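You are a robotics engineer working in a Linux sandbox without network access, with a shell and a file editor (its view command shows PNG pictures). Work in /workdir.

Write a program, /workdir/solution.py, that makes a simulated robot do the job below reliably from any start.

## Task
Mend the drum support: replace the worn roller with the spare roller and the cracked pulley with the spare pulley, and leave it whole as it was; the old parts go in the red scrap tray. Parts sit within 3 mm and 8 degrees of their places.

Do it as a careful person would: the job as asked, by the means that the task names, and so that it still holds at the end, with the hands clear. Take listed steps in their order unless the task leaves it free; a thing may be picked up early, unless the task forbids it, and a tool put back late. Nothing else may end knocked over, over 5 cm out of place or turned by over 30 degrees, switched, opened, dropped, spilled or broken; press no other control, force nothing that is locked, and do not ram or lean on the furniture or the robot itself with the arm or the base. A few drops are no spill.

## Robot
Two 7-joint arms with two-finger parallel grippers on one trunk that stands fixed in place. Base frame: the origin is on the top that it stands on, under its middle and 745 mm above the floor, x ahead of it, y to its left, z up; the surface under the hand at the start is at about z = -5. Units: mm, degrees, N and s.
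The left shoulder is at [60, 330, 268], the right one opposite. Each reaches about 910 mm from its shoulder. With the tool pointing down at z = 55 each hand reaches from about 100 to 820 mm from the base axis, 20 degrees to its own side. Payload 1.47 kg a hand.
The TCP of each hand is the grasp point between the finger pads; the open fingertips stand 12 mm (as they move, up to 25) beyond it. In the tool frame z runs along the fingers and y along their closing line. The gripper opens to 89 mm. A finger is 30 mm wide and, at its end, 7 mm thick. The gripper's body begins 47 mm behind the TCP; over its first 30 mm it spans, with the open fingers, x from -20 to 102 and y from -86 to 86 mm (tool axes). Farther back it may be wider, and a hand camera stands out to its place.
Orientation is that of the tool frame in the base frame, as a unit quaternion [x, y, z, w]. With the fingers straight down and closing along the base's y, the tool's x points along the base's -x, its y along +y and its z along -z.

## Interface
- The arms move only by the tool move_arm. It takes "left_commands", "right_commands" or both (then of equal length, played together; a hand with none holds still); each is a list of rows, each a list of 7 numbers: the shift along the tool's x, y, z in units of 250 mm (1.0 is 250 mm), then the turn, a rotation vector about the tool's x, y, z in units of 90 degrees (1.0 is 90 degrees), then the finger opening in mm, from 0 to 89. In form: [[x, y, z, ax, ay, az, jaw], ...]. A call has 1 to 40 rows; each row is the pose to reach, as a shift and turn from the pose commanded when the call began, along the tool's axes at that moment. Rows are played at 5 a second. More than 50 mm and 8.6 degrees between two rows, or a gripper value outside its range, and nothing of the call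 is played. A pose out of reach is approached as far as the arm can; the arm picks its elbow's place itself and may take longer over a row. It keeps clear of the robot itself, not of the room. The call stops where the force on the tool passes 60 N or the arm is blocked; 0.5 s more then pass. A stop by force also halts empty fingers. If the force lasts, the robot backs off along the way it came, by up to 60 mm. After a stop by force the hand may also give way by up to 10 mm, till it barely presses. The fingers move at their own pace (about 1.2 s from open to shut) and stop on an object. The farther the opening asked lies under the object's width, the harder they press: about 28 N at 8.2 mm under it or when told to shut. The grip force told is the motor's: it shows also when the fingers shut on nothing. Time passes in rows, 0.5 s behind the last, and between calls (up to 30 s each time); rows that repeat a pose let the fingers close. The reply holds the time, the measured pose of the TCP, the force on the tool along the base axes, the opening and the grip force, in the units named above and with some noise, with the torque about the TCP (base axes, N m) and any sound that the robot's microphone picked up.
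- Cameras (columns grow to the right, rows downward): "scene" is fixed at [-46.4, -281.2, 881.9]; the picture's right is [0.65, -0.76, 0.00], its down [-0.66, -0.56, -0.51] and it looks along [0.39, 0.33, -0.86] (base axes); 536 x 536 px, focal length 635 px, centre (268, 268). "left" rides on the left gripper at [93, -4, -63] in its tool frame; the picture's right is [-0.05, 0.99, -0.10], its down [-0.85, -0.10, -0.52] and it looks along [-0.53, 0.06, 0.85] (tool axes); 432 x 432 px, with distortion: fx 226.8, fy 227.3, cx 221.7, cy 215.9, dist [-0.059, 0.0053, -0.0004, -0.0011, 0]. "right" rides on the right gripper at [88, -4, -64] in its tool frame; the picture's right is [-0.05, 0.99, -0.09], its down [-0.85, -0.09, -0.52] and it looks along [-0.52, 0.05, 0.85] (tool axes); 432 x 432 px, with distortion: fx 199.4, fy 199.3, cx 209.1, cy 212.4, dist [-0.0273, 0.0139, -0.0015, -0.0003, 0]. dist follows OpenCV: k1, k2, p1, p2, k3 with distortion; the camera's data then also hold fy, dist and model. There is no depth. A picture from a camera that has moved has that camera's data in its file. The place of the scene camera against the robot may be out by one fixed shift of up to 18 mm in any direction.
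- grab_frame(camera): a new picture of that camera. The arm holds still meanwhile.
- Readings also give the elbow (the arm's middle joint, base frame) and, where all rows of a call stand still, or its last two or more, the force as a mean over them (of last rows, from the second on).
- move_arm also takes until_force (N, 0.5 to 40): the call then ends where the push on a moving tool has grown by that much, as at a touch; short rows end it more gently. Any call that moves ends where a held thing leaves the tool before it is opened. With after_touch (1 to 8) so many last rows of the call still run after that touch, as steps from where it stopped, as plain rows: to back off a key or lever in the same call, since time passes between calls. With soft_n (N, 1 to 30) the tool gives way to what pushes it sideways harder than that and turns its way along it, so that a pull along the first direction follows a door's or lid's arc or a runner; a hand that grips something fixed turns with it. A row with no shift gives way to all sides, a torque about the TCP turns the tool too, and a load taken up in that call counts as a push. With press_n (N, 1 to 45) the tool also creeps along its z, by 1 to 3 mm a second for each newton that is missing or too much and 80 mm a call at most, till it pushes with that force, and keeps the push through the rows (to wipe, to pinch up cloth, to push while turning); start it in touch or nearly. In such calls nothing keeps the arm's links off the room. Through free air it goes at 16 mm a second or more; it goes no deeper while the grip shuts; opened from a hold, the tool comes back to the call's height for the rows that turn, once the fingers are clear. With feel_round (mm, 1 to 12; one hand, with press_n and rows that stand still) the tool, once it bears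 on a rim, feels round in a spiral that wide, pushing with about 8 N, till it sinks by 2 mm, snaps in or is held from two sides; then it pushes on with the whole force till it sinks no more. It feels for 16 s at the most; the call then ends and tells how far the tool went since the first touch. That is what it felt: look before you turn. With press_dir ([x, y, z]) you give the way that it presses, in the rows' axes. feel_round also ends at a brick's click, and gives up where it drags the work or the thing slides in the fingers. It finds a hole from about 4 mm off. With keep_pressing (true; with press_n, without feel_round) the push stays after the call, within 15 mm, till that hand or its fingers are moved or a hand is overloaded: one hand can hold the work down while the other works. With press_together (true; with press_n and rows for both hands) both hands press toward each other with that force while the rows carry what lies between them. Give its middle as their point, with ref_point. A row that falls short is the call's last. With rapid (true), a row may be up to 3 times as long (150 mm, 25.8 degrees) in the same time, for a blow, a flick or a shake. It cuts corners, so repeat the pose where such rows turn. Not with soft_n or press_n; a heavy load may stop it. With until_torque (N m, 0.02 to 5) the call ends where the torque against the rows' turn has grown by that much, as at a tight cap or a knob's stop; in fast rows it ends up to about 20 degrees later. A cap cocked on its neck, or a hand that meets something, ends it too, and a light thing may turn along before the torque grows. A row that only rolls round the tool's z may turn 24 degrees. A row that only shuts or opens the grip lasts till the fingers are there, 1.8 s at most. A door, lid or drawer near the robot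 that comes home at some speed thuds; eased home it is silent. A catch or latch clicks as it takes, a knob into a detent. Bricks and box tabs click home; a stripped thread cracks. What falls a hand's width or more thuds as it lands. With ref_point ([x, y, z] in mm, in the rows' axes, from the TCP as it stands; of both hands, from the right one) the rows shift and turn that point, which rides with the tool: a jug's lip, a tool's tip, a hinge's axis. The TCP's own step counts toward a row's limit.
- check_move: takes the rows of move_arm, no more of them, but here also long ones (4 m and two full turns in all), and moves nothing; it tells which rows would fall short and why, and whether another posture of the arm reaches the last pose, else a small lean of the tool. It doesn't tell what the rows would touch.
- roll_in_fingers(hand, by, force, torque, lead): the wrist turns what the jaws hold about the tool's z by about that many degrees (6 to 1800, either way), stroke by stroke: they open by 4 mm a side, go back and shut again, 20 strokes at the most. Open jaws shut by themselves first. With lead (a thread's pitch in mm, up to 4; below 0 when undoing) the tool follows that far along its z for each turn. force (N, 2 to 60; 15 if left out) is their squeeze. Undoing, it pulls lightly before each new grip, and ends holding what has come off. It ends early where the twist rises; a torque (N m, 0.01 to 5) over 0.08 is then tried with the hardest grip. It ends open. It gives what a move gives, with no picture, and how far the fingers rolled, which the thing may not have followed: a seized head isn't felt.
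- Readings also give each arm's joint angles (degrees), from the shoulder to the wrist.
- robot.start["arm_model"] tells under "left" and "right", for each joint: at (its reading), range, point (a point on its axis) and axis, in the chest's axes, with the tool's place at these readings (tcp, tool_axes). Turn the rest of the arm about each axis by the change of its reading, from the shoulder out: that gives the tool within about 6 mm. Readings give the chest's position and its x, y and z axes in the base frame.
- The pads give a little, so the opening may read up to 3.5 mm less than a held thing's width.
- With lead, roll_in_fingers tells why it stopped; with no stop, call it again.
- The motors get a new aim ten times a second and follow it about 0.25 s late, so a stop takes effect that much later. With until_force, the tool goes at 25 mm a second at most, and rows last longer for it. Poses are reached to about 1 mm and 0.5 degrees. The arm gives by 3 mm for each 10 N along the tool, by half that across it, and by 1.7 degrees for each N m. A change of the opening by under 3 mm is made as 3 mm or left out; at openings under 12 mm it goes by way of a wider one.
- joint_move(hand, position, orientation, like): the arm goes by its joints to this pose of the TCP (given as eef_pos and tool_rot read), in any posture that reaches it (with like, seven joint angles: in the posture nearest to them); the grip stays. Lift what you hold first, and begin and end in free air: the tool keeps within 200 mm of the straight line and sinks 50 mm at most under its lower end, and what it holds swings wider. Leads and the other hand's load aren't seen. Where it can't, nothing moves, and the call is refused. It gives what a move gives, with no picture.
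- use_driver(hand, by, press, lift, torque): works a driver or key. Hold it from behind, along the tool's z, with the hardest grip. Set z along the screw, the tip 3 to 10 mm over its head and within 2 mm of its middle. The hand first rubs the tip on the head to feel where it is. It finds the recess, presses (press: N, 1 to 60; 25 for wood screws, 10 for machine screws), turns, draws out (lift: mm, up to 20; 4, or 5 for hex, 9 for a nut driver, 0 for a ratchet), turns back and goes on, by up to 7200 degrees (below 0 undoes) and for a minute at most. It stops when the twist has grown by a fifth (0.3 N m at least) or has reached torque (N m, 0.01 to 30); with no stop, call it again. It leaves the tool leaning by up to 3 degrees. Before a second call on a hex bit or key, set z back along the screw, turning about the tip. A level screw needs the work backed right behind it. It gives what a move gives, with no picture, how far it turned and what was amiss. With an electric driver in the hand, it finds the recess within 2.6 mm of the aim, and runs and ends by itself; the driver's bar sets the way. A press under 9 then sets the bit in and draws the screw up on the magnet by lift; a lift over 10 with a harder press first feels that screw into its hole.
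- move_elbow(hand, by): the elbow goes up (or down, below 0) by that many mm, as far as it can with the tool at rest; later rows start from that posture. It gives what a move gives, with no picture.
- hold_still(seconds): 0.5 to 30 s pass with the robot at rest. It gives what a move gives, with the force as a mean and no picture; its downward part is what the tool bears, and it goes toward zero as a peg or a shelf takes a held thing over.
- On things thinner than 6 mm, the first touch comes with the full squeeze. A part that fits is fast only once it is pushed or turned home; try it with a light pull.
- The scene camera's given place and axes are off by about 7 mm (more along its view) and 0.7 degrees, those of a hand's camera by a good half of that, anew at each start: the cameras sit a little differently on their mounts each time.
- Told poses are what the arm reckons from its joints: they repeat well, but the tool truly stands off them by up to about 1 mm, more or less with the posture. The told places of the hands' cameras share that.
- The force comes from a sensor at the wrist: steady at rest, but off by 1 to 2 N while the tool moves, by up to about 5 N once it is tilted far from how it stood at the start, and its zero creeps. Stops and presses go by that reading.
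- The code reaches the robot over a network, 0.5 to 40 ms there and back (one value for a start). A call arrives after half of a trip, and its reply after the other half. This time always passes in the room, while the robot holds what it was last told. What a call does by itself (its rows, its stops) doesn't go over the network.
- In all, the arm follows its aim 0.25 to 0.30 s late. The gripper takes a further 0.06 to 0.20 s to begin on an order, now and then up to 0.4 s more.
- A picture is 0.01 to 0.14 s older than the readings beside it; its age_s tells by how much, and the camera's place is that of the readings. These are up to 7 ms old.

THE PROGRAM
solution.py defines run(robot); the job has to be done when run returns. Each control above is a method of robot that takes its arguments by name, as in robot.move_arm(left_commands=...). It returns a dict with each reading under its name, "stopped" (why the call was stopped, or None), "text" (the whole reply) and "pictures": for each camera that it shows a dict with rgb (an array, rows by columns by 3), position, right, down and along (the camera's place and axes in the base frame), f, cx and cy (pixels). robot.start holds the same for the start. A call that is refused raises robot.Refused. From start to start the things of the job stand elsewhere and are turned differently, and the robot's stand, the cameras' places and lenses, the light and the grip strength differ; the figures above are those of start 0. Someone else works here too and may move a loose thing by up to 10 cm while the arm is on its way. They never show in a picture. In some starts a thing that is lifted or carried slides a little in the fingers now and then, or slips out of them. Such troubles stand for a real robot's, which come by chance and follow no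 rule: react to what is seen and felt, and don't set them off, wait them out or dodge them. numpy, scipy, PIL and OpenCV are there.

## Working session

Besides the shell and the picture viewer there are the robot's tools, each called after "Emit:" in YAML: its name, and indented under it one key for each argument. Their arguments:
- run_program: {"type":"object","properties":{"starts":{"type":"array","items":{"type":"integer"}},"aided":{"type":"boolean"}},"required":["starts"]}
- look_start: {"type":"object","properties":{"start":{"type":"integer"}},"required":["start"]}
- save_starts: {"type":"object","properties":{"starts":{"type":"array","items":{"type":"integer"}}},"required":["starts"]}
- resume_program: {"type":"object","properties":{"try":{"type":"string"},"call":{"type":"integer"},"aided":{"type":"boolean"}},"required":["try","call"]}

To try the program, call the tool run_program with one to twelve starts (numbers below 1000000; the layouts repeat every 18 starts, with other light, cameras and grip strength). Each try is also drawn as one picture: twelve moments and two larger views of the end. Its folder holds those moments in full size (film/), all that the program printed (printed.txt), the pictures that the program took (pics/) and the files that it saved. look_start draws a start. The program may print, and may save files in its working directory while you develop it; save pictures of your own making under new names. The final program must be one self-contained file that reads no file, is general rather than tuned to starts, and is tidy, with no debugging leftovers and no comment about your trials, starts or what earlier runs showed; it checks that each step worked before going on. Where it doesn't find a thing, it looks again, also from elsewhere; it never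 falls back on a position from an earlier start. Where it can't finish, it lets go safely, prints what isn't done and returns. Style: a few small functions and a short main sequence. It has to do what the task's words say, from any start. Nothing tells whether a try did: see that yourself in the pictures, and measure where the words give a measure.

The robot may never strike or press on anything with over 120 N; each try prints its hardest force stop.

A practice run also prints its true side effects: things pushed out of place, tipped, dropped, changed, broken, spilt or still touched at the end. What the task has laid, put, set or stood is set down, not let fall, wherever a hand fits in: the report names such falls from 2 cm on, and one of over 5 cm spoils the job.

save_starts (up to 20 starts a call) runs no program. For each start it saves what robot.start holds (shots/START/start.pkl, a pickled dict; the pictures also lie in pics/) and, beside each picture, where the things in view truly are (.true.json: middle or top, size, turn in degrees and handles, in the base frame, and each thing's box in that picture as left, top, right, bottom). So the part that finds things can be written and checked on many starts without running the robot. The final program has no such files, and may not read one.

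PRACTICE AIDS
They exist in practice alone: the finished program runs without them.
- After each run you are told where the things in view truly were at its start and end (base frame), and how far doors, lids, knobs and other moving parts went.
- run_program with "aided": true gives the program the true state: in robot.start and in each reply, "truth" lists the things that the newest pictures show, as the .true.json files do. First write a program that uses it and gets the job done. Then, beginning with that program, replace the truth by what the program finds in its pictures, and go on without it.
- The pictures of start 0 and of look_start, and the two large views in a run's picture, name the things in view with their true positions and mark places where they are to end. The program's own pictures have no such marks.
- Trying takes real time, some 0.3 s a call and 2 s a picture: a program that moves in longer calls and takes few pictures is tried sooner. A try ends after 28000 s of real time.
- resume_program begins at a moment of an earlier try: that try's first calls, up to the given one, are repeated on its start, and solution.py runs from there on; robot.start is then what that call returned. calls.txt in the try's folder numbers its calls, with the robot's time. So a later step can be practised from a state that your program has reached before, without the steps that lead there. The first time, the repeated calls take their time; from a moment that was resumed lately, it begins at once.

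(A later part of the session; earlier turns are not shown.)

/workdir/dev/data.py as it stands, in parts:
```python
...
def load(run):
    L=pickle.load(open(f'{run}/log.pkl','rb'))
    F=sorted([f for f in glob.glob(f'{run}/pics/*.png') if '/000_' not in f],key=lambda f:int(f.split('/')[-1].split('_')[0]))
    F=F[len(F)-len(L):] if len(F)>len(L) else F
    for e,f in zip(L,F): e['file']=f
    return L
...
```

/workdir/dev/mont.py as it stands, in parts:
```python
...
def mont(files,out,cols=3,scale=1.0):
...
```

Emit:
run_program:
  starts: [8,19,18,3]
  aided: true

```text
start 8: the program ran to its end; ended at 88 s after 67 calls; force stops 0; side effects: none; picture: runs/012_start8/film.png
truly, at the start (base frame, mm): spare roller middle [297.0, -308.0, 18.0], turned 123.0 degrees; support roller middle [363.0, 1.0, 40.0], turned -99.0 degrees; spare pulley middle [355.0, -239.0, 18.0], turned -131.0 degrees; thrust collar middle [395.0, 196.0, 56.0], turned -99.0 degrees; thrust collar middle [363.0, 1.0, 56.0], turned -99.0 degrees; retaining cap middle [395.0, 196.0, 72.0], turned -99.0 degrees; retaining cap middle [363.0, 1.0, 72.0], turned -99.0 degrees; retaining cap middle [379.0, 99.0, 61.0], turned -99.0 degrees; worn roller middle [395.0, 196.0, 40.0], turned -99.0 degrees; cracked pulley middle [379.0, 99.0, 40.0], turned -99.0 degrees; scrap top [435.0, 379.0, 11.0], turned 89.0 degrees; drum support middle [385.0, 98.0, 42.0], turned -99.0 degrees; red scrap tray middle [435.0, 379.0, 22.0], turned 89.0 degrees; roller kit board middle [376.0, 88.0, 9.0], turned -99.0 degrees; leaflet middle [672.0, 54.0, 131.0], turned -98.0 degrees
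truly, at the end (base frame, mm): spare roller middle [298.0, -308.0, 18.0], turned 123.0 degrees; support roller middle [364.0, 2.0, 40.0], turned -99.0 degrees; spare pulley middle [355.0, -239.0, 18.0], turned -131.0 degrees; thrust collar middle [396.0, 197.0, 56.0], turned -99.0 degrees; thrust collar middle [364.0, 2.0, 56.0], turned -99.0 degrees; retaining cap middle [396.0, 197.0, 72.0], turned -99.0 degrees; retaining cap middle [364.0, 2.0, 72.0], turned -95.0 degrees; retaining cap middle [380.0, 99.0, 61.0], turned -94.0 degrees; worn roller middle [396.0, 197.0, 40.0], turned -99.0 degrees; cracked pulley middle [380.0, 99.0, 40.0], turned -99.0 degrees; scrap top [435.0, 379.0, 11.0], turned 89.0 degrees; drum support middle [386.0, 98.0, 42.0], turned -99.0 degrees; roller kit board middle [376.0, 89.0, 9.0], turned -99.0 degrees; red scrap tray middle [435.0, 379.0, 22.0], turned 89.0 degrees; leaflet middle [672.0, 54.0, 131.0], turned -98.0 degrees
hold [ 0.45  1.12 -2.98] [ -9.7 -10.3  30.1] [8.1, 19.3, 48.4, 133.9, 65.9, 2.2, -176.0] [182.9, -273.0, 533.1]
! 29.0 left [395.9 196.3  97.2] ['heard: pop']
pull [(0.6, -15.1), (0.6, -18.0), (8.4, -0.4)] [-6.9, -6.0, 27.8]
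! 44.4 left [394.  196.2 105.7] ['heard: snap']
press 24 -1.6 [-1.9  1.7 24.3]
hold [-0.45  0.82 -3.13] [-9.5 -8.  28.6] [130.5, -18.4, -83.7, 151.5, 53.9, 2.7, -171.8] [156.2, -362.0, 548.0]
! 68.0 left [379.   99.   84.2] ['heard: pop']
pull [(0.2, -15.1), (0.2, -14.8), (6.3, -0.3)] [-8.7, -6.2, 28.8]
! 72.3 right [347.  -79.3 153. ] [73.9, -29.6, -43.0, 162.8, 20.5, 17.4, -148.7] [62.9, -447.1, 541.9] ['the right forearm leant on something, up to 48 N', 'hardest press of base, trunk or arm so far: 39 N', 'stops so far: 1', 'stopped in row 6 (right hand): the arm was blocked (forearm on something outside); the commanded pose is now t']
! 85.3 left [378.   99.1  94.7] ['heard: snap']
press 36 -1.8 [-1.   1.3 35.9]

start 19: the program ran to its end; ended at 89 s after 69 calls; force stops 0; side effects: none; picture: runs/012_start19/film.png
truly, at the start (base frame, mm): spare roller middle [422.0, -286.0, 10.0], turned 118.0 degrees; support roller middle [362.0, -76.0, 31.0], turned -79.0 degrees; spare pulley middle [313.0, -291.0, 10.0], turned -32.0 degrees; thrust collar middle [327.0, 107.0, 46.0], turned -79.0 degrees; thrust collar middle [362.0, -76.0, 46.0], turned -79.0 degrees; retaining cap middle [327.0, 107.0, 61.0], turned -79.0 degrees; retaining cap middle [362.0, -76.0, 61.0], turned -79.0 degrees; retaining cap middle [344.0, 15.0, 51.0], turned -79.0 degrees; worn roller middle [327.0, 107.0, 31.0], turned -79.0 degrees; cracked pulley middle [344.0, 15.0, 31.0], turned -79.0 degrees; scrap top [327.0, 312.0, 4.0], turned 146.0 degrees; leaflet middle [624.0, 30.0, 124.0], turned -88.0 degrees; drum support middle [350.0, 16.0, 33.0], turned -79.0 degrees; roller kit board middle [333.0, 19.0, 1.0], turned -87.0 degrees; red scrap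 tray middle [327.0, 312.0, 14.0], turned 146.0 degrees
truly, at the end (base frame, mm): spare roller middle [423.0, -286.0, 10.0], turned 118.0 degrees; support roller middle [363.0, -76.0, 31.0], turned -79.0 degrees; spare pulley middle [314.0, -290.0, 10.0], turned -32.0 degrees; thrust collar middle [328.0, 108.0, 46.0], turned -79.0 degrees; thrust collar middle [363.0, -76.0, 46.0], turned -79.0 degrees; retaining cap middle [328.0, 108.0, 61.0], turned -78.0 degrees; retaining cap middle [363.0, -76.0, 61.0], turned -78.0 degrees; retaining cap middle [345.0, 16.0, 51.0], turned -88.0 degrees; worn roller middle [328.0, 108.0, 31.0], turned -79.0 degrees; cracked pulley middle [345.0, 16.0, 31.0], turned -79.0 degrees; scrap top [327.0, 312.0, 4.0], turned 146.0 degrees; drum support middle [351.0, 17.0, 33.0], turned -79.0 degrees; roller kit board middle [334.0, 20.0, 1.0], turned -87.0 degrees; red scrap tray middle [327.0, 312.0, 14.0], turned 146.0 degrees; leaflet middle [624.0, 30.0, 124.0], turned -88.0 degrees; hose seal box middle [697.0, -473.0, 26.0], turned -113.0 degrees
hold [-0.22 -0.11 -2.3 ] [-9.3 -9.  28.6] [137.9, -28.6, -98.6, 149.6, 20.4, 10.4, -166.5] [204.1, -390.0, 522.1]
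! 29.1 left [326.9 107.4  87. ] ['heard: pop']
pull [(0.3, -18.9), (0.3, -18.5), (8.5, -0.3)] [-6.8, -5.3, 27.1]
! 45.2 left [326.8 107.4  94. ] ['heard: snap']
press 36 -2.1 [-2.4  1.6 35.3]
hold [ 0.38  0.39 -2.4 ] [-10.3  -7.   29.9] [108.2, -38.4, -89.8, 154.7, -8.5, 20.9, -156.4] [166.9, -486.0, 498.0]
! 70.7 left [343.7  14.3  75.9] ['heard: pop']
pull [(0.1, -18.8), (0.1, -18.6), (7.7, -0.9)] [-8.9, -4.9, 28.6]
! 86.9 left [343.6  14.2  83.8] ['heard: snap']
press 36 -1.6 [-2.7  1.7 37. ]

start 18: the program ran to its end; ended at 82 s after 62 calls; force stops 0; side effects: none; picture: runs/012_start18/film.png
truly, at the start (base frame, mm): spare roller middle [328.0, -233.0, 14.0], turned -16.0 degrees; support roller middle [359.0, -35.0, 36.0], turned -91.0 degrees; spare pulley middle [318.0, -305.0, 14.0], turned -28.0 degrees; thrust collar middle [361.0, 163.0, 52.0], turned -91.0 degrees; thrust collar middle [359.0, -35.0, 52.0], turned -91.0 degrees; retaining cap middle [361.0, 163.0, 68.0], turned -91.0 degrees; retaining cap middle [359.0, -35.0, 68.0], turned -91.0 degrees; retaining cap middle [360.0, 64.0, 57.0], turned -91.0 degrees; worn roller middle [361.0, 163.0, 36.0], turned -91.0 degrees; cracked pulley middle [360.0, 64.0, 36.0], turned -91.0 degrees; scrap top [396.0, 343.0, 7.0], turned 98.0 degrees; drum support middle [366.0, 64.0, 38.0], turned -91.0 degrees; roller kit board middle [358.0, 50.0, 5.0], turned -91.0 degrees; leaflet middle [654.0, 11.0, 127.0], turned -94.0 degrees; red scrap tray middle [396.0, 343.0, 18.0], turned 98.0 degrees
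truly, at the end (base frame, mm): spare roller middle [328.0, -233.0, 14.0], turned -16.0 degrees; support roller middle [360.0, -34.0, 36.0], turned -91.0 degrees; spare pulley middle [318.0, -305.0, 14.0], turned -28.0 degrees; thrust collar middle [362.0, 163.0, 52.0], turned -91.0 degrees; thrust collar middle [360.0, -34.0, 52.0], turned -91.0 degrees; retaining cap middle [362.0, 163.0, 68.0], turned -91.0 degrees; retaining cap middle [360.0, -34.0, 68.0], turned -88.0 degrees; retaining cap middle [361.0, 65.0, 57.0], turned -89.0 degrees; worn roller middle [362.0, 163.0, 36.0], turned -91.0 degrees; cracked pulley middle [361.0, 65.0, 36.0], turned -91.0 degrees; scrap top [396.0, 343.0, 7.0], turned 98.0 degrees; drum support middle [367.0, 65.0, 38.0], turned -91.0 degrees; roller kit board middle [358.0, 50.0, 5.0], turned -91.0 degrees; red scrap tray middle [396.0, 343.0, 18.0], turned 98.0 degrees; leaflet middle [654.0, 11.0, 127.0], turned -94.0 degrees
hold [ 0.79  0.04 -2.29] [ -8.  -10.   29.7] [-20.7, 23.4, 70.9, 143.1, 41.2, 3.2, -167.2] [201.2, -330.1, 529.9]
! 25.9 left [361.5 163.1  90.4] ['heard: pop']
pull [(0.5, -11.4), (0.5, -11.2), (5.5, -0.1)] [-7.1, -9.1, 30.7]
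! 42.2 left [360.1 163.4 102.3] ['heard: snap']
press 36 -1.8 [ 0.4  1.3 33.9]
hold [-0.21  0.74 -2.48] [-10.5 -10.   30.4] [-64.7, 28.6, 96.6, 157.0, 14.9, 7.9, -156.5] [165.1, -430.1, 527.9]
! 62.9 left [359.7  64.2  78.5] ['heard: pop']
pull [(0.2, -9.4), (0.2, -9.4), (4.5, -0.1)] [-8.8, -7.0, 28.7]
! 79.1 left [359.2  64.6  91.1] ['heard: snap']
press 36 -2.1 [-1.6  0.7 34.4]

start 3: the program ran to its end; ended at 82 s after 60 calls; force stops 0; side effects: none; picture: runs/012_start3/film.png
truly, at the start (base frame, mm): spare roller middle [365.0, -223.0, 15.0], turned -104.0 degrees; support roller middle [288.0, -25.0, 36.0], turned -92.0 degrees; spare pulley middle [281.0, -325.0, 15.0], turned -62.0 degrees; thrust collar middle [293.0, 164.0, 51.0], turned -92.0 degrees; retaining cap middle [293.0, 164.0, 66.0], turned -92.0 degrees; retaining cap middle [288.0, -25.0, 66.0], turned -92.0 degrees; retaining cap middle [291.0, 69.0, 56.0], turned -92.0 degrees; worn roller middle [293.0, 164.0, 36.0], turned -92.0 degrees; cracked pulley middle [291.0, 69.0, 36.0], turned -92.0 degrees; scrap top [298.0, 347.0, 9.0], turned 93.0 degrees; drum support middle [296.0, 69.0, 38.0], turned -92.0 degrees; red scrap tray middle [298.0, 347.0, 19.0], turned 93.0 degrees; leaflet middle [588.0, 18.0, 129.0], turned -89.0 degrees; roller kit board middle [295.0, 69.0, 6.0], turned -92.0 degrees
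truly, at the end (base frame, mm): spare roller middle [365.0, -223.0, 15.0], turned -104.0 degrees; support roller middle [289.0, -25.0, 36.0], turned -92.0 degrees; spare pulley middle [282.0, -324.0, 15.0], turned -62.0 degrees; thrust collar middle [294.0, 164.0, 51.0], turned -92.0 degrees; thrust collar middle [289.0, -25.0, 51.0], turned -92.0 degrees; retaining cap middle [294.0, 164.0, 66.0], turned -92.0 degrees; retaining cap middle [289.0, -25.0, 66.0], turned -90.0 degrees; retaining cap middle [291.0, 70.0, 56.0], turned -86.0 degrees; worn roller middle [294.0, 164.0, 36.0], turned -92.0 degrees; cracked pulley middle [291.0, 70.0, 36.0], turned -92.0 degrees; scrap top [298.0, 348.0, 9.0], turned 93.0 degrees; drum support middle [297.0, 70.0, 38.0], turned -92.0 degrees; roller kit board middle [295.0, 70.0, 6.0], turned -92.0 degrees; red scrap tray middle [298.0, 348.0, 19.0], turned 93.0 degrees; leaflet middle [588.0, 18.0, 129.0], turned -89.0 degrees
hold [-0.01  1.44 -2.9 ] [ -6.3 -10.2  28.6] [154.2, -25.0, -99.5, 154.5, 17.9, -8.2, -140.3] [201.0, -340.9, 529.9]
! 27.5 left [293.8 163.9  89.9] ['heard: pop']
pull [(0.5, -9.4), (0.5, -12.1), (6.1, -0.1)] [-6.2, -7.7, 31.4]
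! 42.1 left [292.3 163.5 100. ] ['heard: snap']
press 24 -1.6 [-0.6  2.8 23.8]
hold [ 0.19  0.84 -2.5 ] [-8.9 -8.5 29.4] [108.8, -30.1, -71.9, 168.2, 6.1, -0.6, -141.8] [149.8, -438.9, 529.9]
! 62.7 left [291.2  69.2  78. ] ['heard: pop']
pull [(-0.3, -10.4), (-0.3, -12.1), (4.6, 0.6)] [-7.4, -6.2, 29.5]
! 67.0 right [290.1 -74.7 148.2] [77.9, -41.2, -49.6, 170.0, -3.1, 19.1, -135.8] [64.0, -502.0, 511.1] ['the right forearm leant on something, up to 141 N', 'hardest press of base, trunk or arm so far: 140 N', 'stops so far: 1', 'stopped in row 4 (right hand): the arm was blocked (forearm on something outside); the commanded pose is now t']
! 79.7 left [291.7  68.9  89.4] ['heard: snap']
press 36 -1.9 [-1.4  0.1 34.2]
```

```bash
cd /workdir && ls && cat dev/lib0.py && cat dev/aided.py && cat dev/data.py && cat solution.py
```

```text
__pycache__
dev
pics
runs
shots
solution.py
start0
tmp
import numpy as np, cv2, pickle
from scipy.spatial.transform import Rotation as Rot, Slerp
DOWN = Rot.from_quat([0,1,0,0])
def down(yaw=0, pitch=0):
    return Rot.from_euler('z',yaw,degrees=True)*Rot.from_euler('y',pitch,degrees=True)*DOWN
SEEN=set()
class Hand:
    def __init__(s, robot, side):
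        s.robot, s.side = robot, side
        s.jaw = min(89,robot.start[side+'_finger_gap'])
        s.r = robot.start
    @property
    def pos(s): return np.array(s.r[s.side+'_eef_pos'],float)
    @property
    def rot(s): return Rot.from_quat(s.r[s.side+'_tool_rot'])
    @property
    def force(s): return np.array(s.r[s.side+'_force'],float)
    @property
    def gap(s): return s.r[s.side+'_finger_gap']
    def rep(s,tag=''):
        r=s.r
        extra=[l for l in r['text'].split('\n') if not l.startswith(('left_','right_','chest','clock','left joints','right joints'))]
        print(tag,s.side[0],s.pos,(s.rot*DOWN.inv()).as_euler('xyz',degrees=True).round(2),'F',s.force,'M',r[s.side+'_moment'],'gap',s.gap,r[s.side+'_gripper_force'],[e.replace("; the commanded pose now lies on the row's line, as far along as the tool got","") for e in extra])
    def play(s,rows,**kw):
        s.r = s.robot.move_arm(**{s.side+'_commands':[[float(x) for x in r] for r in rows]},**kw)
        ex=[l for l in s.r['text'].split('\n') if not l.startswith(('left_','right_','chest','clock','left joints','right joints','head pan')) and 'as much as was asked' not in l and l not in SEEN]
        SEEN.update(l for l in ex if 'so far' in l)
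        if ex: print('!',s.r['clock'],s.side,s.pos,*([s.r[s.side+'_joint angles'],s.r[s.side+'_elbow']] if 'arm' in str(ex) else []),[e[:110].replace('; the commanded pose is now the measured one','') for e in ex])
        return s.r
    def go(s,pos=None,rot=None,jaw=None,step=30,hold=0,**kw):
        p0,r0=s.pos,s.rot
        pos=p0 if pos is None else np.array(pos,float)
        rot=r0 if rot is None else rot
        if jaw is not None: s.jaw=jaw
        d=r0.inv().apply(pos-p0); w=(r0.inv()*rot).as_rotvec(degrees=True)
        n=int(max(1,np.ceil(np.linalg.norm(d)/step),np.ceil(np.linalg.norm(w)/8)))
        rows=[[*(d*k/n/250),*(w*k/n/90),s.jaw] for k in range(1,n+1)]
        return s.play(rows+rows[-1:]*hold,**kw)
    def by(s,d,**kw): return s.go(s.pos+d,**kw)
    def look(s,name=None):
        r=s.robot.grab_frame(camera=s.side)
        if name: pickle.dump(r,open(name+'.pkl','wb'))
        return r
def things(r,name): return [t for t in r['truth'] if t['name']==name] if isinstance(r['truth'],list) else [t for t in r['truth']['things'] if t['name']==name]

np.set_printoptions(suppress=True,precision=2)
def tip(gap): return np.interp(gap,[0,20,30,40,50,60,75,89],[24.3,24.9,24.6,24,22.6,21,17.1,12.1])
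import numpy as np, cv2, pickle
from scipy.spatial.transform import Rotation as Rot, Slerp
DOWN = Rot.from_quat([0,1,0,0])
def down(yaw=0, pitch=0):
    return Rot.from_euler('z',yaw,degrees=True)*Rot.from_euler('y',pitch,degrees=True)*DOWN
SEEN=set()
class Hand:
    def __init__(s, robot, side):
        s.robot, s.side = robot, side
        s.jaw = min(89,robot.start[side+'_finger_gap'])
        s.r = robot.start
    @property
    def pos(s): return np.array(s.r[s.side+'_eef_pos'],float)
    @property
    def rot(s): return Rot.from_quat(s.r[s.side+'_tool_rot'])
    @property
    def force(s): return np.array(s.r[s.side+'_force'],float)
    @property
    def gap(s): return s.r[s.side+'_finger_gap']
    def rep(s,tag=''):
        r=s.r
        extra=[l for l in r['text'].split('\n') if not l.startswith(('left_','right_','chest','clock','left joints','right joints'))]
        print(tag,s.side[0],s.pos,(s.rot*DOWN.inv()).as_euler('xyz',degrees=True).round(2),'F',s.force,'M',r[s.side+'_moment'],'gap',s.gap,r[s.side+'_gripper_force'],[e.replace("; the commanded pose now lies on the row's line, as far along as the tool got","") for e in extra])
    def play(s,rows,**kw):
        s.r = s.robot.move_arm(**{s.side+'_commands':[[float(x) for x in r] for r in rows]},**kw)
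        ex=[l for l in s.r['text'].split('\n') if not l.startswith(('left_','right_','chest','clock','left joints','right joints','head pan')) and 'as much as was asked' not in l and l!='heard: pop' and l not in SEEN]
        SEEN.update(l for l in ex if 'so far' in l)
        if ex: print('!',s.r['clock'],s.side,s.pos,*([s.r[s.side+'_joint angles'],s.r[s.side+'_elbow']] if 'arm' in str(ex) else []),[e[:110].replace('; the commanded pose is now the measured one','') for e in ex])
        return s.r
    def go(s,pos=None,rot=None,jaw=None,step=30,hold=0,**kw):
        p0,r0=s.pos,s.rot
        pos=p0 if pos is None else np.array(pos,float)
        rot=r0 if rot is None else rot
        if jaw is not None: s.jaw=jaw
        d=r0.inv().apply(pos-p0); w=(r0.inv()*rot).as_rotvec(degrees=True)
        n=int(max(1,np.ceil(np.linalg.norm(d)/step),np.ceil(np.linalg.norm(w)/8)))
        rows=[[*(d*k/n/250),*(w*k/n/90),s.jaw] for k in range(1,n+1)]
        return s.play(rows+rows[-1:]*hold,**kw)
    def by(s,d,**kw): return s.go(s.pos+d,**kw)
    def look(s,name=None):
        r=s.robot.grab_frame(camera=s.side)
        if name: pickle.dump(r,open(name+'.pkl','wb'))
        return r
def things(r,name): return [t for t in r['truth'] if t['name']==name] if isinstance(r['truth'],list) else [t for t in r['truth']['things'] if t['name']==name]

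np.set_printoptions(suppress=True,precision=2)
def tip(gap): return np.interp(gap,[0,20,30,40,50,60,75,89],[24.3,24.9,24.6,24,22.6,21,17.1,12.1])
class Lost(Exception): pass
def run(robot):
    L,R=Hand(robot,'left'),Hand(robot,'right');L.sg=1;R.sg=-1
    LOG=[]
    try: job(robot,L,R,LOG)
    except SystemError: print('ABORT')
    finally: pickle.dump(LOG,open('log.pkl','wb'))
def job(robot,L,R,LOG):
    g=lambda n:things(robot.start,n)[0]
    C=lambda n:np.array(g(n)['centre'])
    w,p=C('worn roller'),C('cracked pulley')
    s=g('roller kit board')['size'][0]/858.6
    zb=w[2]-32.5*s
    u=(w-p)/np.linalg.norm(w-p);f=np.array([-u[1],u[0],0]);Y=np.degrees(np.arctan2(-f[1],-f[0]))
    D={'retaining cap':(30*s,20*s),'thrust collar':(25*s,11*s),'worn roller':(58*s,22*s),'spare roller':(58*s,22*s),'cracked pulley':(52*s,22*s),'spare pulley':(52*s,22*s)}
    def ny(H,pt):
        az=np.degrees(np.arctan2(330-H.sg*pt[1],pt[0]-60))
        return H.sg*max(H.sg*Y+35,65-az)
    def look(H,tag):
        r=H.look();pic={k:v for k,v in r['pictures'][H.side].items() if k!='rgb'}
        LOG.append(dict(tag=tag,side=H.side,pic=pic,truth=r['truth'],pos=H.pos,quat=H.rot.as_quat(),gap=H.gap,s=s,zb=zb));return r
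    def view(H,pt,h,yaw,tag,lean=18):
        o=Rot.from_euler('z',yaw,degrees=True).apply([90-h*np.tan(np.radians(lean)),0,h-63])
        q=pt+o;v=q[:2]-[60,330*H.sg];q[:2]+=v*max(0,240/np.linalg.norm(v)-1)
        H.go(q,down(yaw),hold=1)
        return look(H,tag)
    def near(r,name,pt,ex=()):
        c=[t for t in things(r,name) if all(np.linalg.norm(np.array(t['centre'])-e)>8 for e in ex)]
        if not c: return None
        t=min(c,key=lambda t:np.linalg.norm(np.array(t['centre'])-pt))
        if np.linalg.norm(np.array(t['centre'])-pt)>2.2 or t['tilt']>2: print('OFF',LOG[-1]['tag'],t['centre']-pt,t['tilt'])
        near.tilt=t['tilt']
        return np.array(t['centre'])
    def home(H):
        q=p+u*300*H.sg-f*50;q[2]=240;yaw=ny(H,q)
        if H.pos[2]<200:H.go(q,down(yaw))
        az=np.degrees(np.arctan2(330-H.sg*q[1],q[0]-60))
        H.r=robot.joint_move(hand=H.side,position=q.tolist(),orientation=down(yaw).as_quat().tolist(),like=[az-35,-20,35,130,0,60,-200+az+H.sg*yaw])
        if H.r['stopped']:H.rep('JM')
    home(R);home(L)
    for H in (L,R):
        m=(w+p)/2+[0,0,40];y=ny(H,m)
        view(H,p+[0,0,40],280,y,'survey',22)
        view(H,m,160,y+H.sg*100,'cal',25);view(H,m,160,y+H.sg*50,'cal',25);view(H,m,130,y,'cal',28)
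        H.go(p+[0,0,80],down(y),jaw=0,hold=4);H.by([0,0,-40],step=2,until_force=3);LOG[-1]['touch']=H.pos
        H.by([0,0,60],jaw=89)
        if H is R: q=p+(p-w)*3.2-[0,0,10];view(H,q,300,ny(H,q),'spares',22)
        home(H)
    safe=zb+75*s+24+15
    def take(H,name,pt,ex):
        d,h=D[name];y=ny(H,pt)
        r=view(H,pt,200,y,'find '+name,22);q=near(r,name,pt,ex)
        if q is None: r=view(H,pt,330,y,'find '+name,22);q=near(r,name,pt,ex)
        if q is not None and near.tilt>20:
            for a in (0,50,100): view(H,q,160,y+H.sg*a,'tipped '+name,25)
            raise SystemError
        pt[:]=pt if q is None else q
        if np.linalg.norm(pt[:2]-[60,330*H.sg])<195: raise SystemError
        for yaw in (y,y+H.sg*45,y+H.sg*90,y+H.sg*135):
            z=pt[2]-h/2+1.5+tip(d)
            H.go([pt[0],pt[1],max(safe,z+55)],down(yaw),jaw=d+12,hold=2);r=look(H,'hover '+name);q=near(r,name,pt,ex)
            if q is not None and np.linalg.norm(q-pt)>3: raise Lost
            H.go([pt[0],pt[1],z],down(yaw),step=5,until_force=5)
            if not H.r['stopped']: break
            print('blocked',name,round(yaw),round(H.pos[2]-z));H.by([0,0,50])
        r=look(H,'around '+name);q=near(r,name,pt,ex)
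        if q is not None and np.linalg.norm(q-pt)>5: raise Lost
        H.jaw=d-10;H.play([[0,0,0,0,0,0,H.jaw]]*2);r=look(H,'shut '+name);q=near(r,name,pt,ex)
        H.off=(pt if q is None else q)-H.pos;H.off=H.rot.inv().apply(H.off)
        H.go([*H.pos[:2],safe],step=10,hold=1);held(H,name)
    def held(H,name):
        r=look(H,'held '+name)
        if abs(H.gap-D[name][0])>4: print('LOST',name,H.pos,H.gap);LOG[-1]['tag']='lost '+name;raise Lost
        q=near(r,name,H.pos+H.rot.apply(H.off))
        if q is not None:H.off=H.rot.inv().apply(q-H.pos)
    def rel(H,name):
        H.jaw=D[name][0]+10;H.play([[0,0,0,0,0,0,H.jaw]]*2);H.go([*H.pos[:2],max(safe,H.pos[2]+45)],hold=1);return look(H,'left '+name)
    def put(H,name,xy,z0,yaw=None):
        d,h=D[name];H.go([*xy[:2],safe],down(ny(H,xy) if yaw is None else yaw),hold=1);held(H,name)
        H.go([*xy[:2],z0+tip(d)+38]);H.by([0,0,-50],step=4,until_force=4);r=rel(H,name)
        pt=np.r_[xy[:2],z0+h/2];near(r,name,pt);return pt
    def scrap(H,name,sgn):
        q=C('red scrap tray');r=view(L,q,240,ny(L,q),'tray');t=things(r,'red scrap tray')[0];near(r,'red scrap tray',q)
        a=np.radians(t['yaw']);put(L,name,np.array(t['centre'][:2])+sgn*38*np.array([np.cos(a),np.sin(a)]),zb+3)
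    def fit(H,name,seat,top,foot):
        d,h=D[name];o=down(ny(H,seat));H.go([*seat[:2],safe],o,hold=1);held(H,name)
        for k in range(2):H.go(np.r_[seat[:2],zb+top*s+h/2+5]-H.rot.apply(H.off),o)
        held(H,name)
        zt=zb+foot*s+h/2-H.rot.apply(H.off)[2]
        H.go([*H.pos[:2],zt-3],step=3,until_force=5)
        if H.pos[2]>zt+3:
            print('feel',name,round(H.pos[2]-zt-(top-foot)*s))
            H.play([[0,0,0,0,0,0,H.jaw]]*2,press_n=8,feel_round=5)
        if 'cap' in name:
            for n in (8,16,24,32):
                H.play([[0,0,0,0,0,0,H.jaw]]*8,press_n=n,soft_n=2)
                print('press',n,round(H.pos[2]-zt,1),H.force)
                if 'heard' in H.r['text']:break
        if abs(H.pos[2]-zt)>1.5: print('fitted',name,H.pos[2]-zt)
        near(rel(H,name),name,np.r_[seat[:2],zb+foot*s+h/2])
    Z=lambda q,z:np.r_[q[:2],zb+z*s]
    def move(H,name,pt,ex,fn,*a):
        pt=pt.copy()
        for k in range(4):
            try: take(H,name,pt,ex);return fn(H,name,*a)
            except Lost:
                H.go([*H.pos[:2],safe+20],jaw=70);pt[:2]=H.pos[:2]
        raise SystemError
    gc=Z(2*p-w,65);gl=Z(2*p-w,49.2)
    c1=move(L,'retaining cap',Z(w,65),[gc,Z(p,54)],put,w+f*90-u*35,zb)
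    c2=move(L,'thrust collar',Z(w,49.2),[gl],put,w+f*90-u*105,zb)
    move(L,'worn roller',w,[],scrap,1)
    c3=move(L,'retaining cap',Z(p,54),[gc,c1],put,w+f*90-u*175,zb)
    move(L,'cracked pulley',p,[],scrap,-1)
    home(L)
    move(R,'spare roller',C('spare roller'),[],fit,w,70,21.5)
    move(R,'spare pulley',C('spare pulley'),[],fit,p,59,21.5)
    home(R)
    move(L,'thrust collar',c2,[gl],fit,w,70,43.7)
    move(L,'retaining cap',c1,[gc,c3],fit,w,70,55)
    move(L,'retaining cap',c3,[gc,Z(w,65)],fit,p,59,44)
    L.jaw=89;view(L,p+[0,0,40],280,ny(L,p),'final',22)
    home(L)
import pickle,glob,numpy as np
from PIL import Image
def load(run):
    L=pickle.load(open(f'{run}/log.pkl','rb'))
    F=sorted([f for f in glob.glob(f'{run}/pics/*.png') if '/000_' not in f],key=lambda f:int(f.split('/')[-1].split('_')[0]))
    F=F[len(F)-len(L):] if len(F)>len(L) else F
    for e,f in zip(L,F): e['file']=f
    return L
def rgb(e): return np.array(Image.open(e['file']).convert('RGB'))
import numpy as np, cv2, pickle
from scipy.spatial.transform import Rotation as Rot, Slerp
DOWN = Rot.from_quat([0,1,0,0])
def down(yaw=0, pitch=0):
    return Rot.from_euler('z',yaw,degrees=True)*Rot.from_euler('y',pitch,degrees=True)*DOWN
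SEEN=set()
class Hand:
    def __init__(s, robot, side):
        s.robot, s.side = robot, side
        s.jaw = min(89,robot.start[side+'_finger_gap'])
        s.r = robot.start
    @property
    def pos(s): return np.array(s.r[s.side+'_eef_pos'],float)
    @property
    def rot(s): return Rot.from_quat(s.r[s.side+'_tool_rot'])
    @property
    def force(s): return np.array(s.r[s.side+'_force'],float)
    @property
    def gap(s): return s.r[s.side+'_finger_gap']
    def rep(s,tag=''):
        r=s.r
        extra=[l for l in r['text'].split('\n') if not l.startswith(('left_','right_','chest','clock','left joints','right joints'))]
        print(tag,s.side[0],s.pos,(s.rot*DOWN.inv()).as_euler('xyz',degrees=True).round(2),'F',s.force,'M',r[s.side+'_moment'],'gap',s.gap,r[s.side+'_gripper_force'],[e.replace("; the commanded pose now lies on the row's line, as far along as the tool got","") for e in extra])
    def play(s,rows,**kw):
        s.r = s.robot.move_arm(**{s.side+'_commands':[[float(x) for x in r] for r in rows]},**kw)
        ex=[l for l in s.r['text'].split('\n') if not l.startswith(('left_','right_','chest','clock','left joints','right joints','head pan')) and 'as much as was asked' not in l and l not in SEEN]
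        SEEN.update(l for l in ex if 'so far' in l)
        if ex: print('!',s.r['clock'],s.side,s.pos,*([s.r[s.side+'_joint angles'],s.r[s.side+'_elbow']] if 'arm' in str(ex) else []),[e[:110].replace('; the commanded pose is now the measured one','') for e in ex])
        return s.r
    def go(s,pos=None,rot=None,jaw=None,step=30,hold=0,**kw):
        p0,r0=s.pos,s.rot
        pos=p0 if pos is None else np.array(pos,float)
        rot=r0 if rot is None else rot
        if jaw is not None: s.jaw=jaw
        d=r0.inv().apply(pos-p0); w=(r0.inv()*rot).as_rotvec(degrees=True)
        n=int(max(1,np.ceil(np.linalg.norm(d)/step),np.ceil(np.linalg.norm(w)/8)))
        rows=[[*(d*k/n/250),*(w*k/n/90),s.jaw] for k in range(1,n+1)]
        return s.play(rows+rows[-1:]*hold,**kw)
    def by(s,d,**kw): return s.go(s.pos+d,**kw)
    def look(s,name=None):
        r=s.robot.grab_frame(camera=s.side)
        if name: pickle.dump(r,open(name+'.pkl','wb'))
        return r
def things(r,name): return [t for t in r['truth'] if t['name']==name] if isinstance(r['truth'],list) else [t for t in r['truth']['things'] if t['name']==name]

np.set_printoptions(suppress=True,precision=2)
def tip(gap): return np.interp(gap,[0,20,30,40,50,60,75,89],[24.3,24.9,24.6,24,22.6,21,17.1,12.1])
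def run(robot):
    L,R=Hand(robot,'left'),Hand(robot,'right');L.sg=1;R.sg=-1
    g=lambda n:things(robot.start,n)[0]
    C=lambda n:np.array(g(n)['centre'])
    w,p=C('worn roller'),C('cracked pulley')
    s=g('roller kit board')['size'][0]/858.6
    zb=w[2]-32.5*s
    u=(w-p)/np.linalg.norm(w-p);f=np.array([-u[1],u[0],0]);Y=np.degrees(np.arctan2(-f[1],-f[0]))
    def ny(H,pt):
        az=np.degrees(np.arctan2(330-H.sg*pt[1],pt[0]-60))
        return H.sg*max(H.sg*Y+25,65-az)
    def home(H):
        q=p+u*300*H.sg-f*50;q[2]=240;yaw=ny(H,q)
        az=np.degrees(np.arctan2(330-H.sg*q[1],q[0]-60))
        H.r=robot.joint_move(hand=H.side,position=q.tolist(),orientation=down(yaw).as_quat().tolist(),like=[az-35,-20,35,130,0,60,-200+az+H.sg*yaw])
    home(R);home(L)
    Z=lambda q,z:np.r_[q[:2],zb+z*s]
    up=np.array([0,0,1.])
    for top,hold in ((Z(w,75),Z(p,64)),(Z(p,64),Z(2*p-w,75))):
        o=Rot.from_rotvec(-f*35,degrees=True)*down(Y-10)
        q=hold-o.apply([0,0,24.3])+up*4+u*5
        R.go(q+up*60,o,jaw=0);R.go(q+up*10,o);R.go(q-up*10,o,step=2,until_force=3)
        R.play([[0,0,0,0,0,0,0]]*6,press_n=30,press_dir=o.inv().apply(-up).tolist(),keep_pressing=True);print('hold',R.pos-q,R.force,R.r['right_joint angles'],R.r['right_elbow'])
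        q=top+up*(24.6-18*s);ol=down(ny(L,q))
        L.go(q+up*50,ol,jaw=42);L.go(q,ol,step=5,until_force=5);L.go(q,ol)
        L.jaw=18;L.play([[0,0,0,0,0,0,18]]*2)
        F=[]
        for k in range(12):
            L.play([[0,0,-.6/250,0,0,0,18]]);F.append((round(float(L.pos[2]-q[2]),1),float(L.force[2])))
            if 'heard' in L.r['text']:break
        print('pull',F[-3:],L.r['right_force'])
        L.by(up*4)
        R.r=L.r;R.by(up*60);R.by(-u*150)
        L.play([[0,0,0,0,0,0,18]]*8,press_n=4,soft_n=1)
        L.jaw=42;L.play([[0,0,0,0,0,0,42]]*2);L.go(top+up*32,ol);L.jaw=0;L.play([[0,0,0,0,0,0,0]]*2)
        L.by(-up*15,step=2,until_force=3);z=L.pos[2]
        for n in (12,24,36,45):
            L.play([[0,0,0,0,0,0,0]]*6,press_n=n,soft_n=2)
            if 'heard' in L.r['text']:break
        print('press',n,round(L.pos[2]-z,1),L.force)
        L.by(up*60);L.by(u*100)
    R.look()
```

View /workdir/start0/pics/000_scene.png

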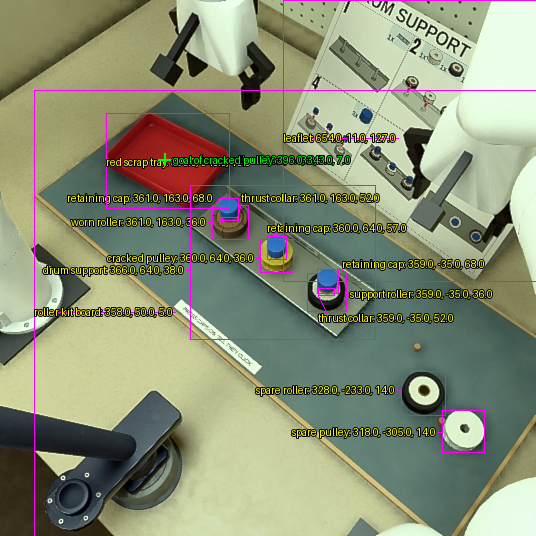

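```bash
cd /workdir && cat dev/mont.py && python3 - <<'E'
import sys; sys.path.insert(0,'dev')
from data import *
from mont import mont
L=load('runs/011_start4')
for i,e in enumerate(L): print(i,e['tag'],e['side'],end=' | ')
print()
print(L[1]['pic']); print(L[1]['truth'][:3])
mont([e['file'] for e in L[:20]],'tmp/m.png',5,0.8)
E
```

```text
import sys
from PIL import Image, ImageDraw
def mont(files,out,cols=3,scale=1.0):
    ims=[Image.open(f).convert('RGB') if isinstance(f,str) else Image.fromarray(f) for f in files]
    w=int(max(i.width for i in ims)*scale);h=int(max(i.height for i in ims)*scale)
    M=Image.new('RGB',(w*cols,h*((len(ims)+cols-1)//cols)))
    for k,i in enumerate(ims):
        i=i.resize((int(i.width*scale),int(i.height*scale)),Image.BICUBIC)
        if isinstance(files[k],str): ImageDraw.Draw(i).text((2,2),files[k][-28:],fill=(255,255,0))
        M.paste(i,(w*(k%cols),h*(k//cols)))
    M.save(out)
if __name__=='__main__':
    mont(sys.argv[4:],sys.argv[1],int(sys.argv[2]),float(sys.argv[3]))
0 survey left | 1 cal left | 2 cal left | 3 cal left | 4 survey right | 5 cal right | 6 cal right | 7 cal right | 8 spares right | 9 find retaining cap left | 10 hover retaining cap left | 11 around retaining cap left | 12 shut retaining cap left | 13 held retaining cap left | 14 held retaining cap left | 15 left retaining cap left | 16 find thrust collar left | 17 hover thrust collar left | 18 around thrust collar left | 19 shut thrust collar left | 20 held thrust collar left | 21 held thrust collar left | 22 left thrust collar left | 23 find worn roller left | 24 hover worn roller left | 25 around worn roller left | 26 shut worn roller left | 27 held worn roller left | 28 tray left | 29 held worn roller left | 30 left worn roller left | 31 find retaining cap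 left | 32 hover retaining cap left | 33 around retaining cap left | 34 shut retaining cap left | 35 held retaining cap left | 36 held retaining cap left | 37 left retaining cap left | 38 find cracked pulley left | 39 hover cracked pulley left | 40 around cracked pulley left | 41 shut cracked pulley left | 42 held cracked pulley left | 43 tray left | 44 held cracked pulley left | 45 left cracked pulley left | 46 find spare roller right | 47 hover spare roller right | 48 around spare roller right | 49 shut spare roller right | 50 held spare roller right | 51 held spare roller right | 52 held spare roller right | 53 left spare roller right | 54 find spare pulley right | 55 hover spare pulley right | 56 around spare pulley right | 57 shut spare pulley right | 58 held spare pulley right | 59 held spare pulley right | 60 held spare pulley right | 61 left spare pulley right | 62 find thrust collar left | 63 hover thrust collar left | 64 around thrust collar left | 65 shut thrust collar left | 66 held thrust collar left | 67 held thrust collar left | 68 held thrust collar left | 69 left thrust collar left | 70 find retaining cap left | 71 hover retaining cap left | 72 around retaining cap left | 73 shut retaining cap left | 74 held retaining cap left | 75 held retaining cap left | 76 held retaining cap left | 77 left retaining cap left | 78 find retaining cap left | 79 hover retaining cap left | 80 around retaining cap left | 81 shut retaining cap left | 82 held retaining cap left | 83 held retaining cap left | 84 held retaining cap left | 85 left retaining cap left | 86 final left | 
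{'position': array([349.4, -77. , 234.9]), 'right': array([-0.6942, -0.7185, -0.0433]), 'down': array([-0.644 ,  0.5932,  0.4831]), 'along': array([-0.3214,  0.3632, -0.8745]), 'f': 173.0, 'cx': 216.3, 'cy': 207.4, 'fy': 172.8, 'dist': array([-0.0468,  0.0112, -0.0001,  0.0006,  0.    ]), 'model': 'radial', 'age_s': 0.047}
[{'name': 'spare roller', 'centre': [363.0, -332.0, 11.0], 'size': [54.0, 53.0, 20.0], 'yaw': -74.0, 'tilt': 0, 'foot_top_z': [1.0, 21.0]}, {'name': 'support roller', 'centre': [295.0, -157.0, 32.0], 'size': [54.0, 53.0, 20.0], 'yaw': -95.0, 'tilt': 0, 'foot_top_z': [21.0, 42.0]}, {'name': 'spare pulley', 'centre': [248.0, -409.0, 11.0], 'size': [48.0, 48.0, 20.0], 'yaw': -23.0, 'tilt': 0, 'foot_top_z': [1.0, 21.0]}]
```

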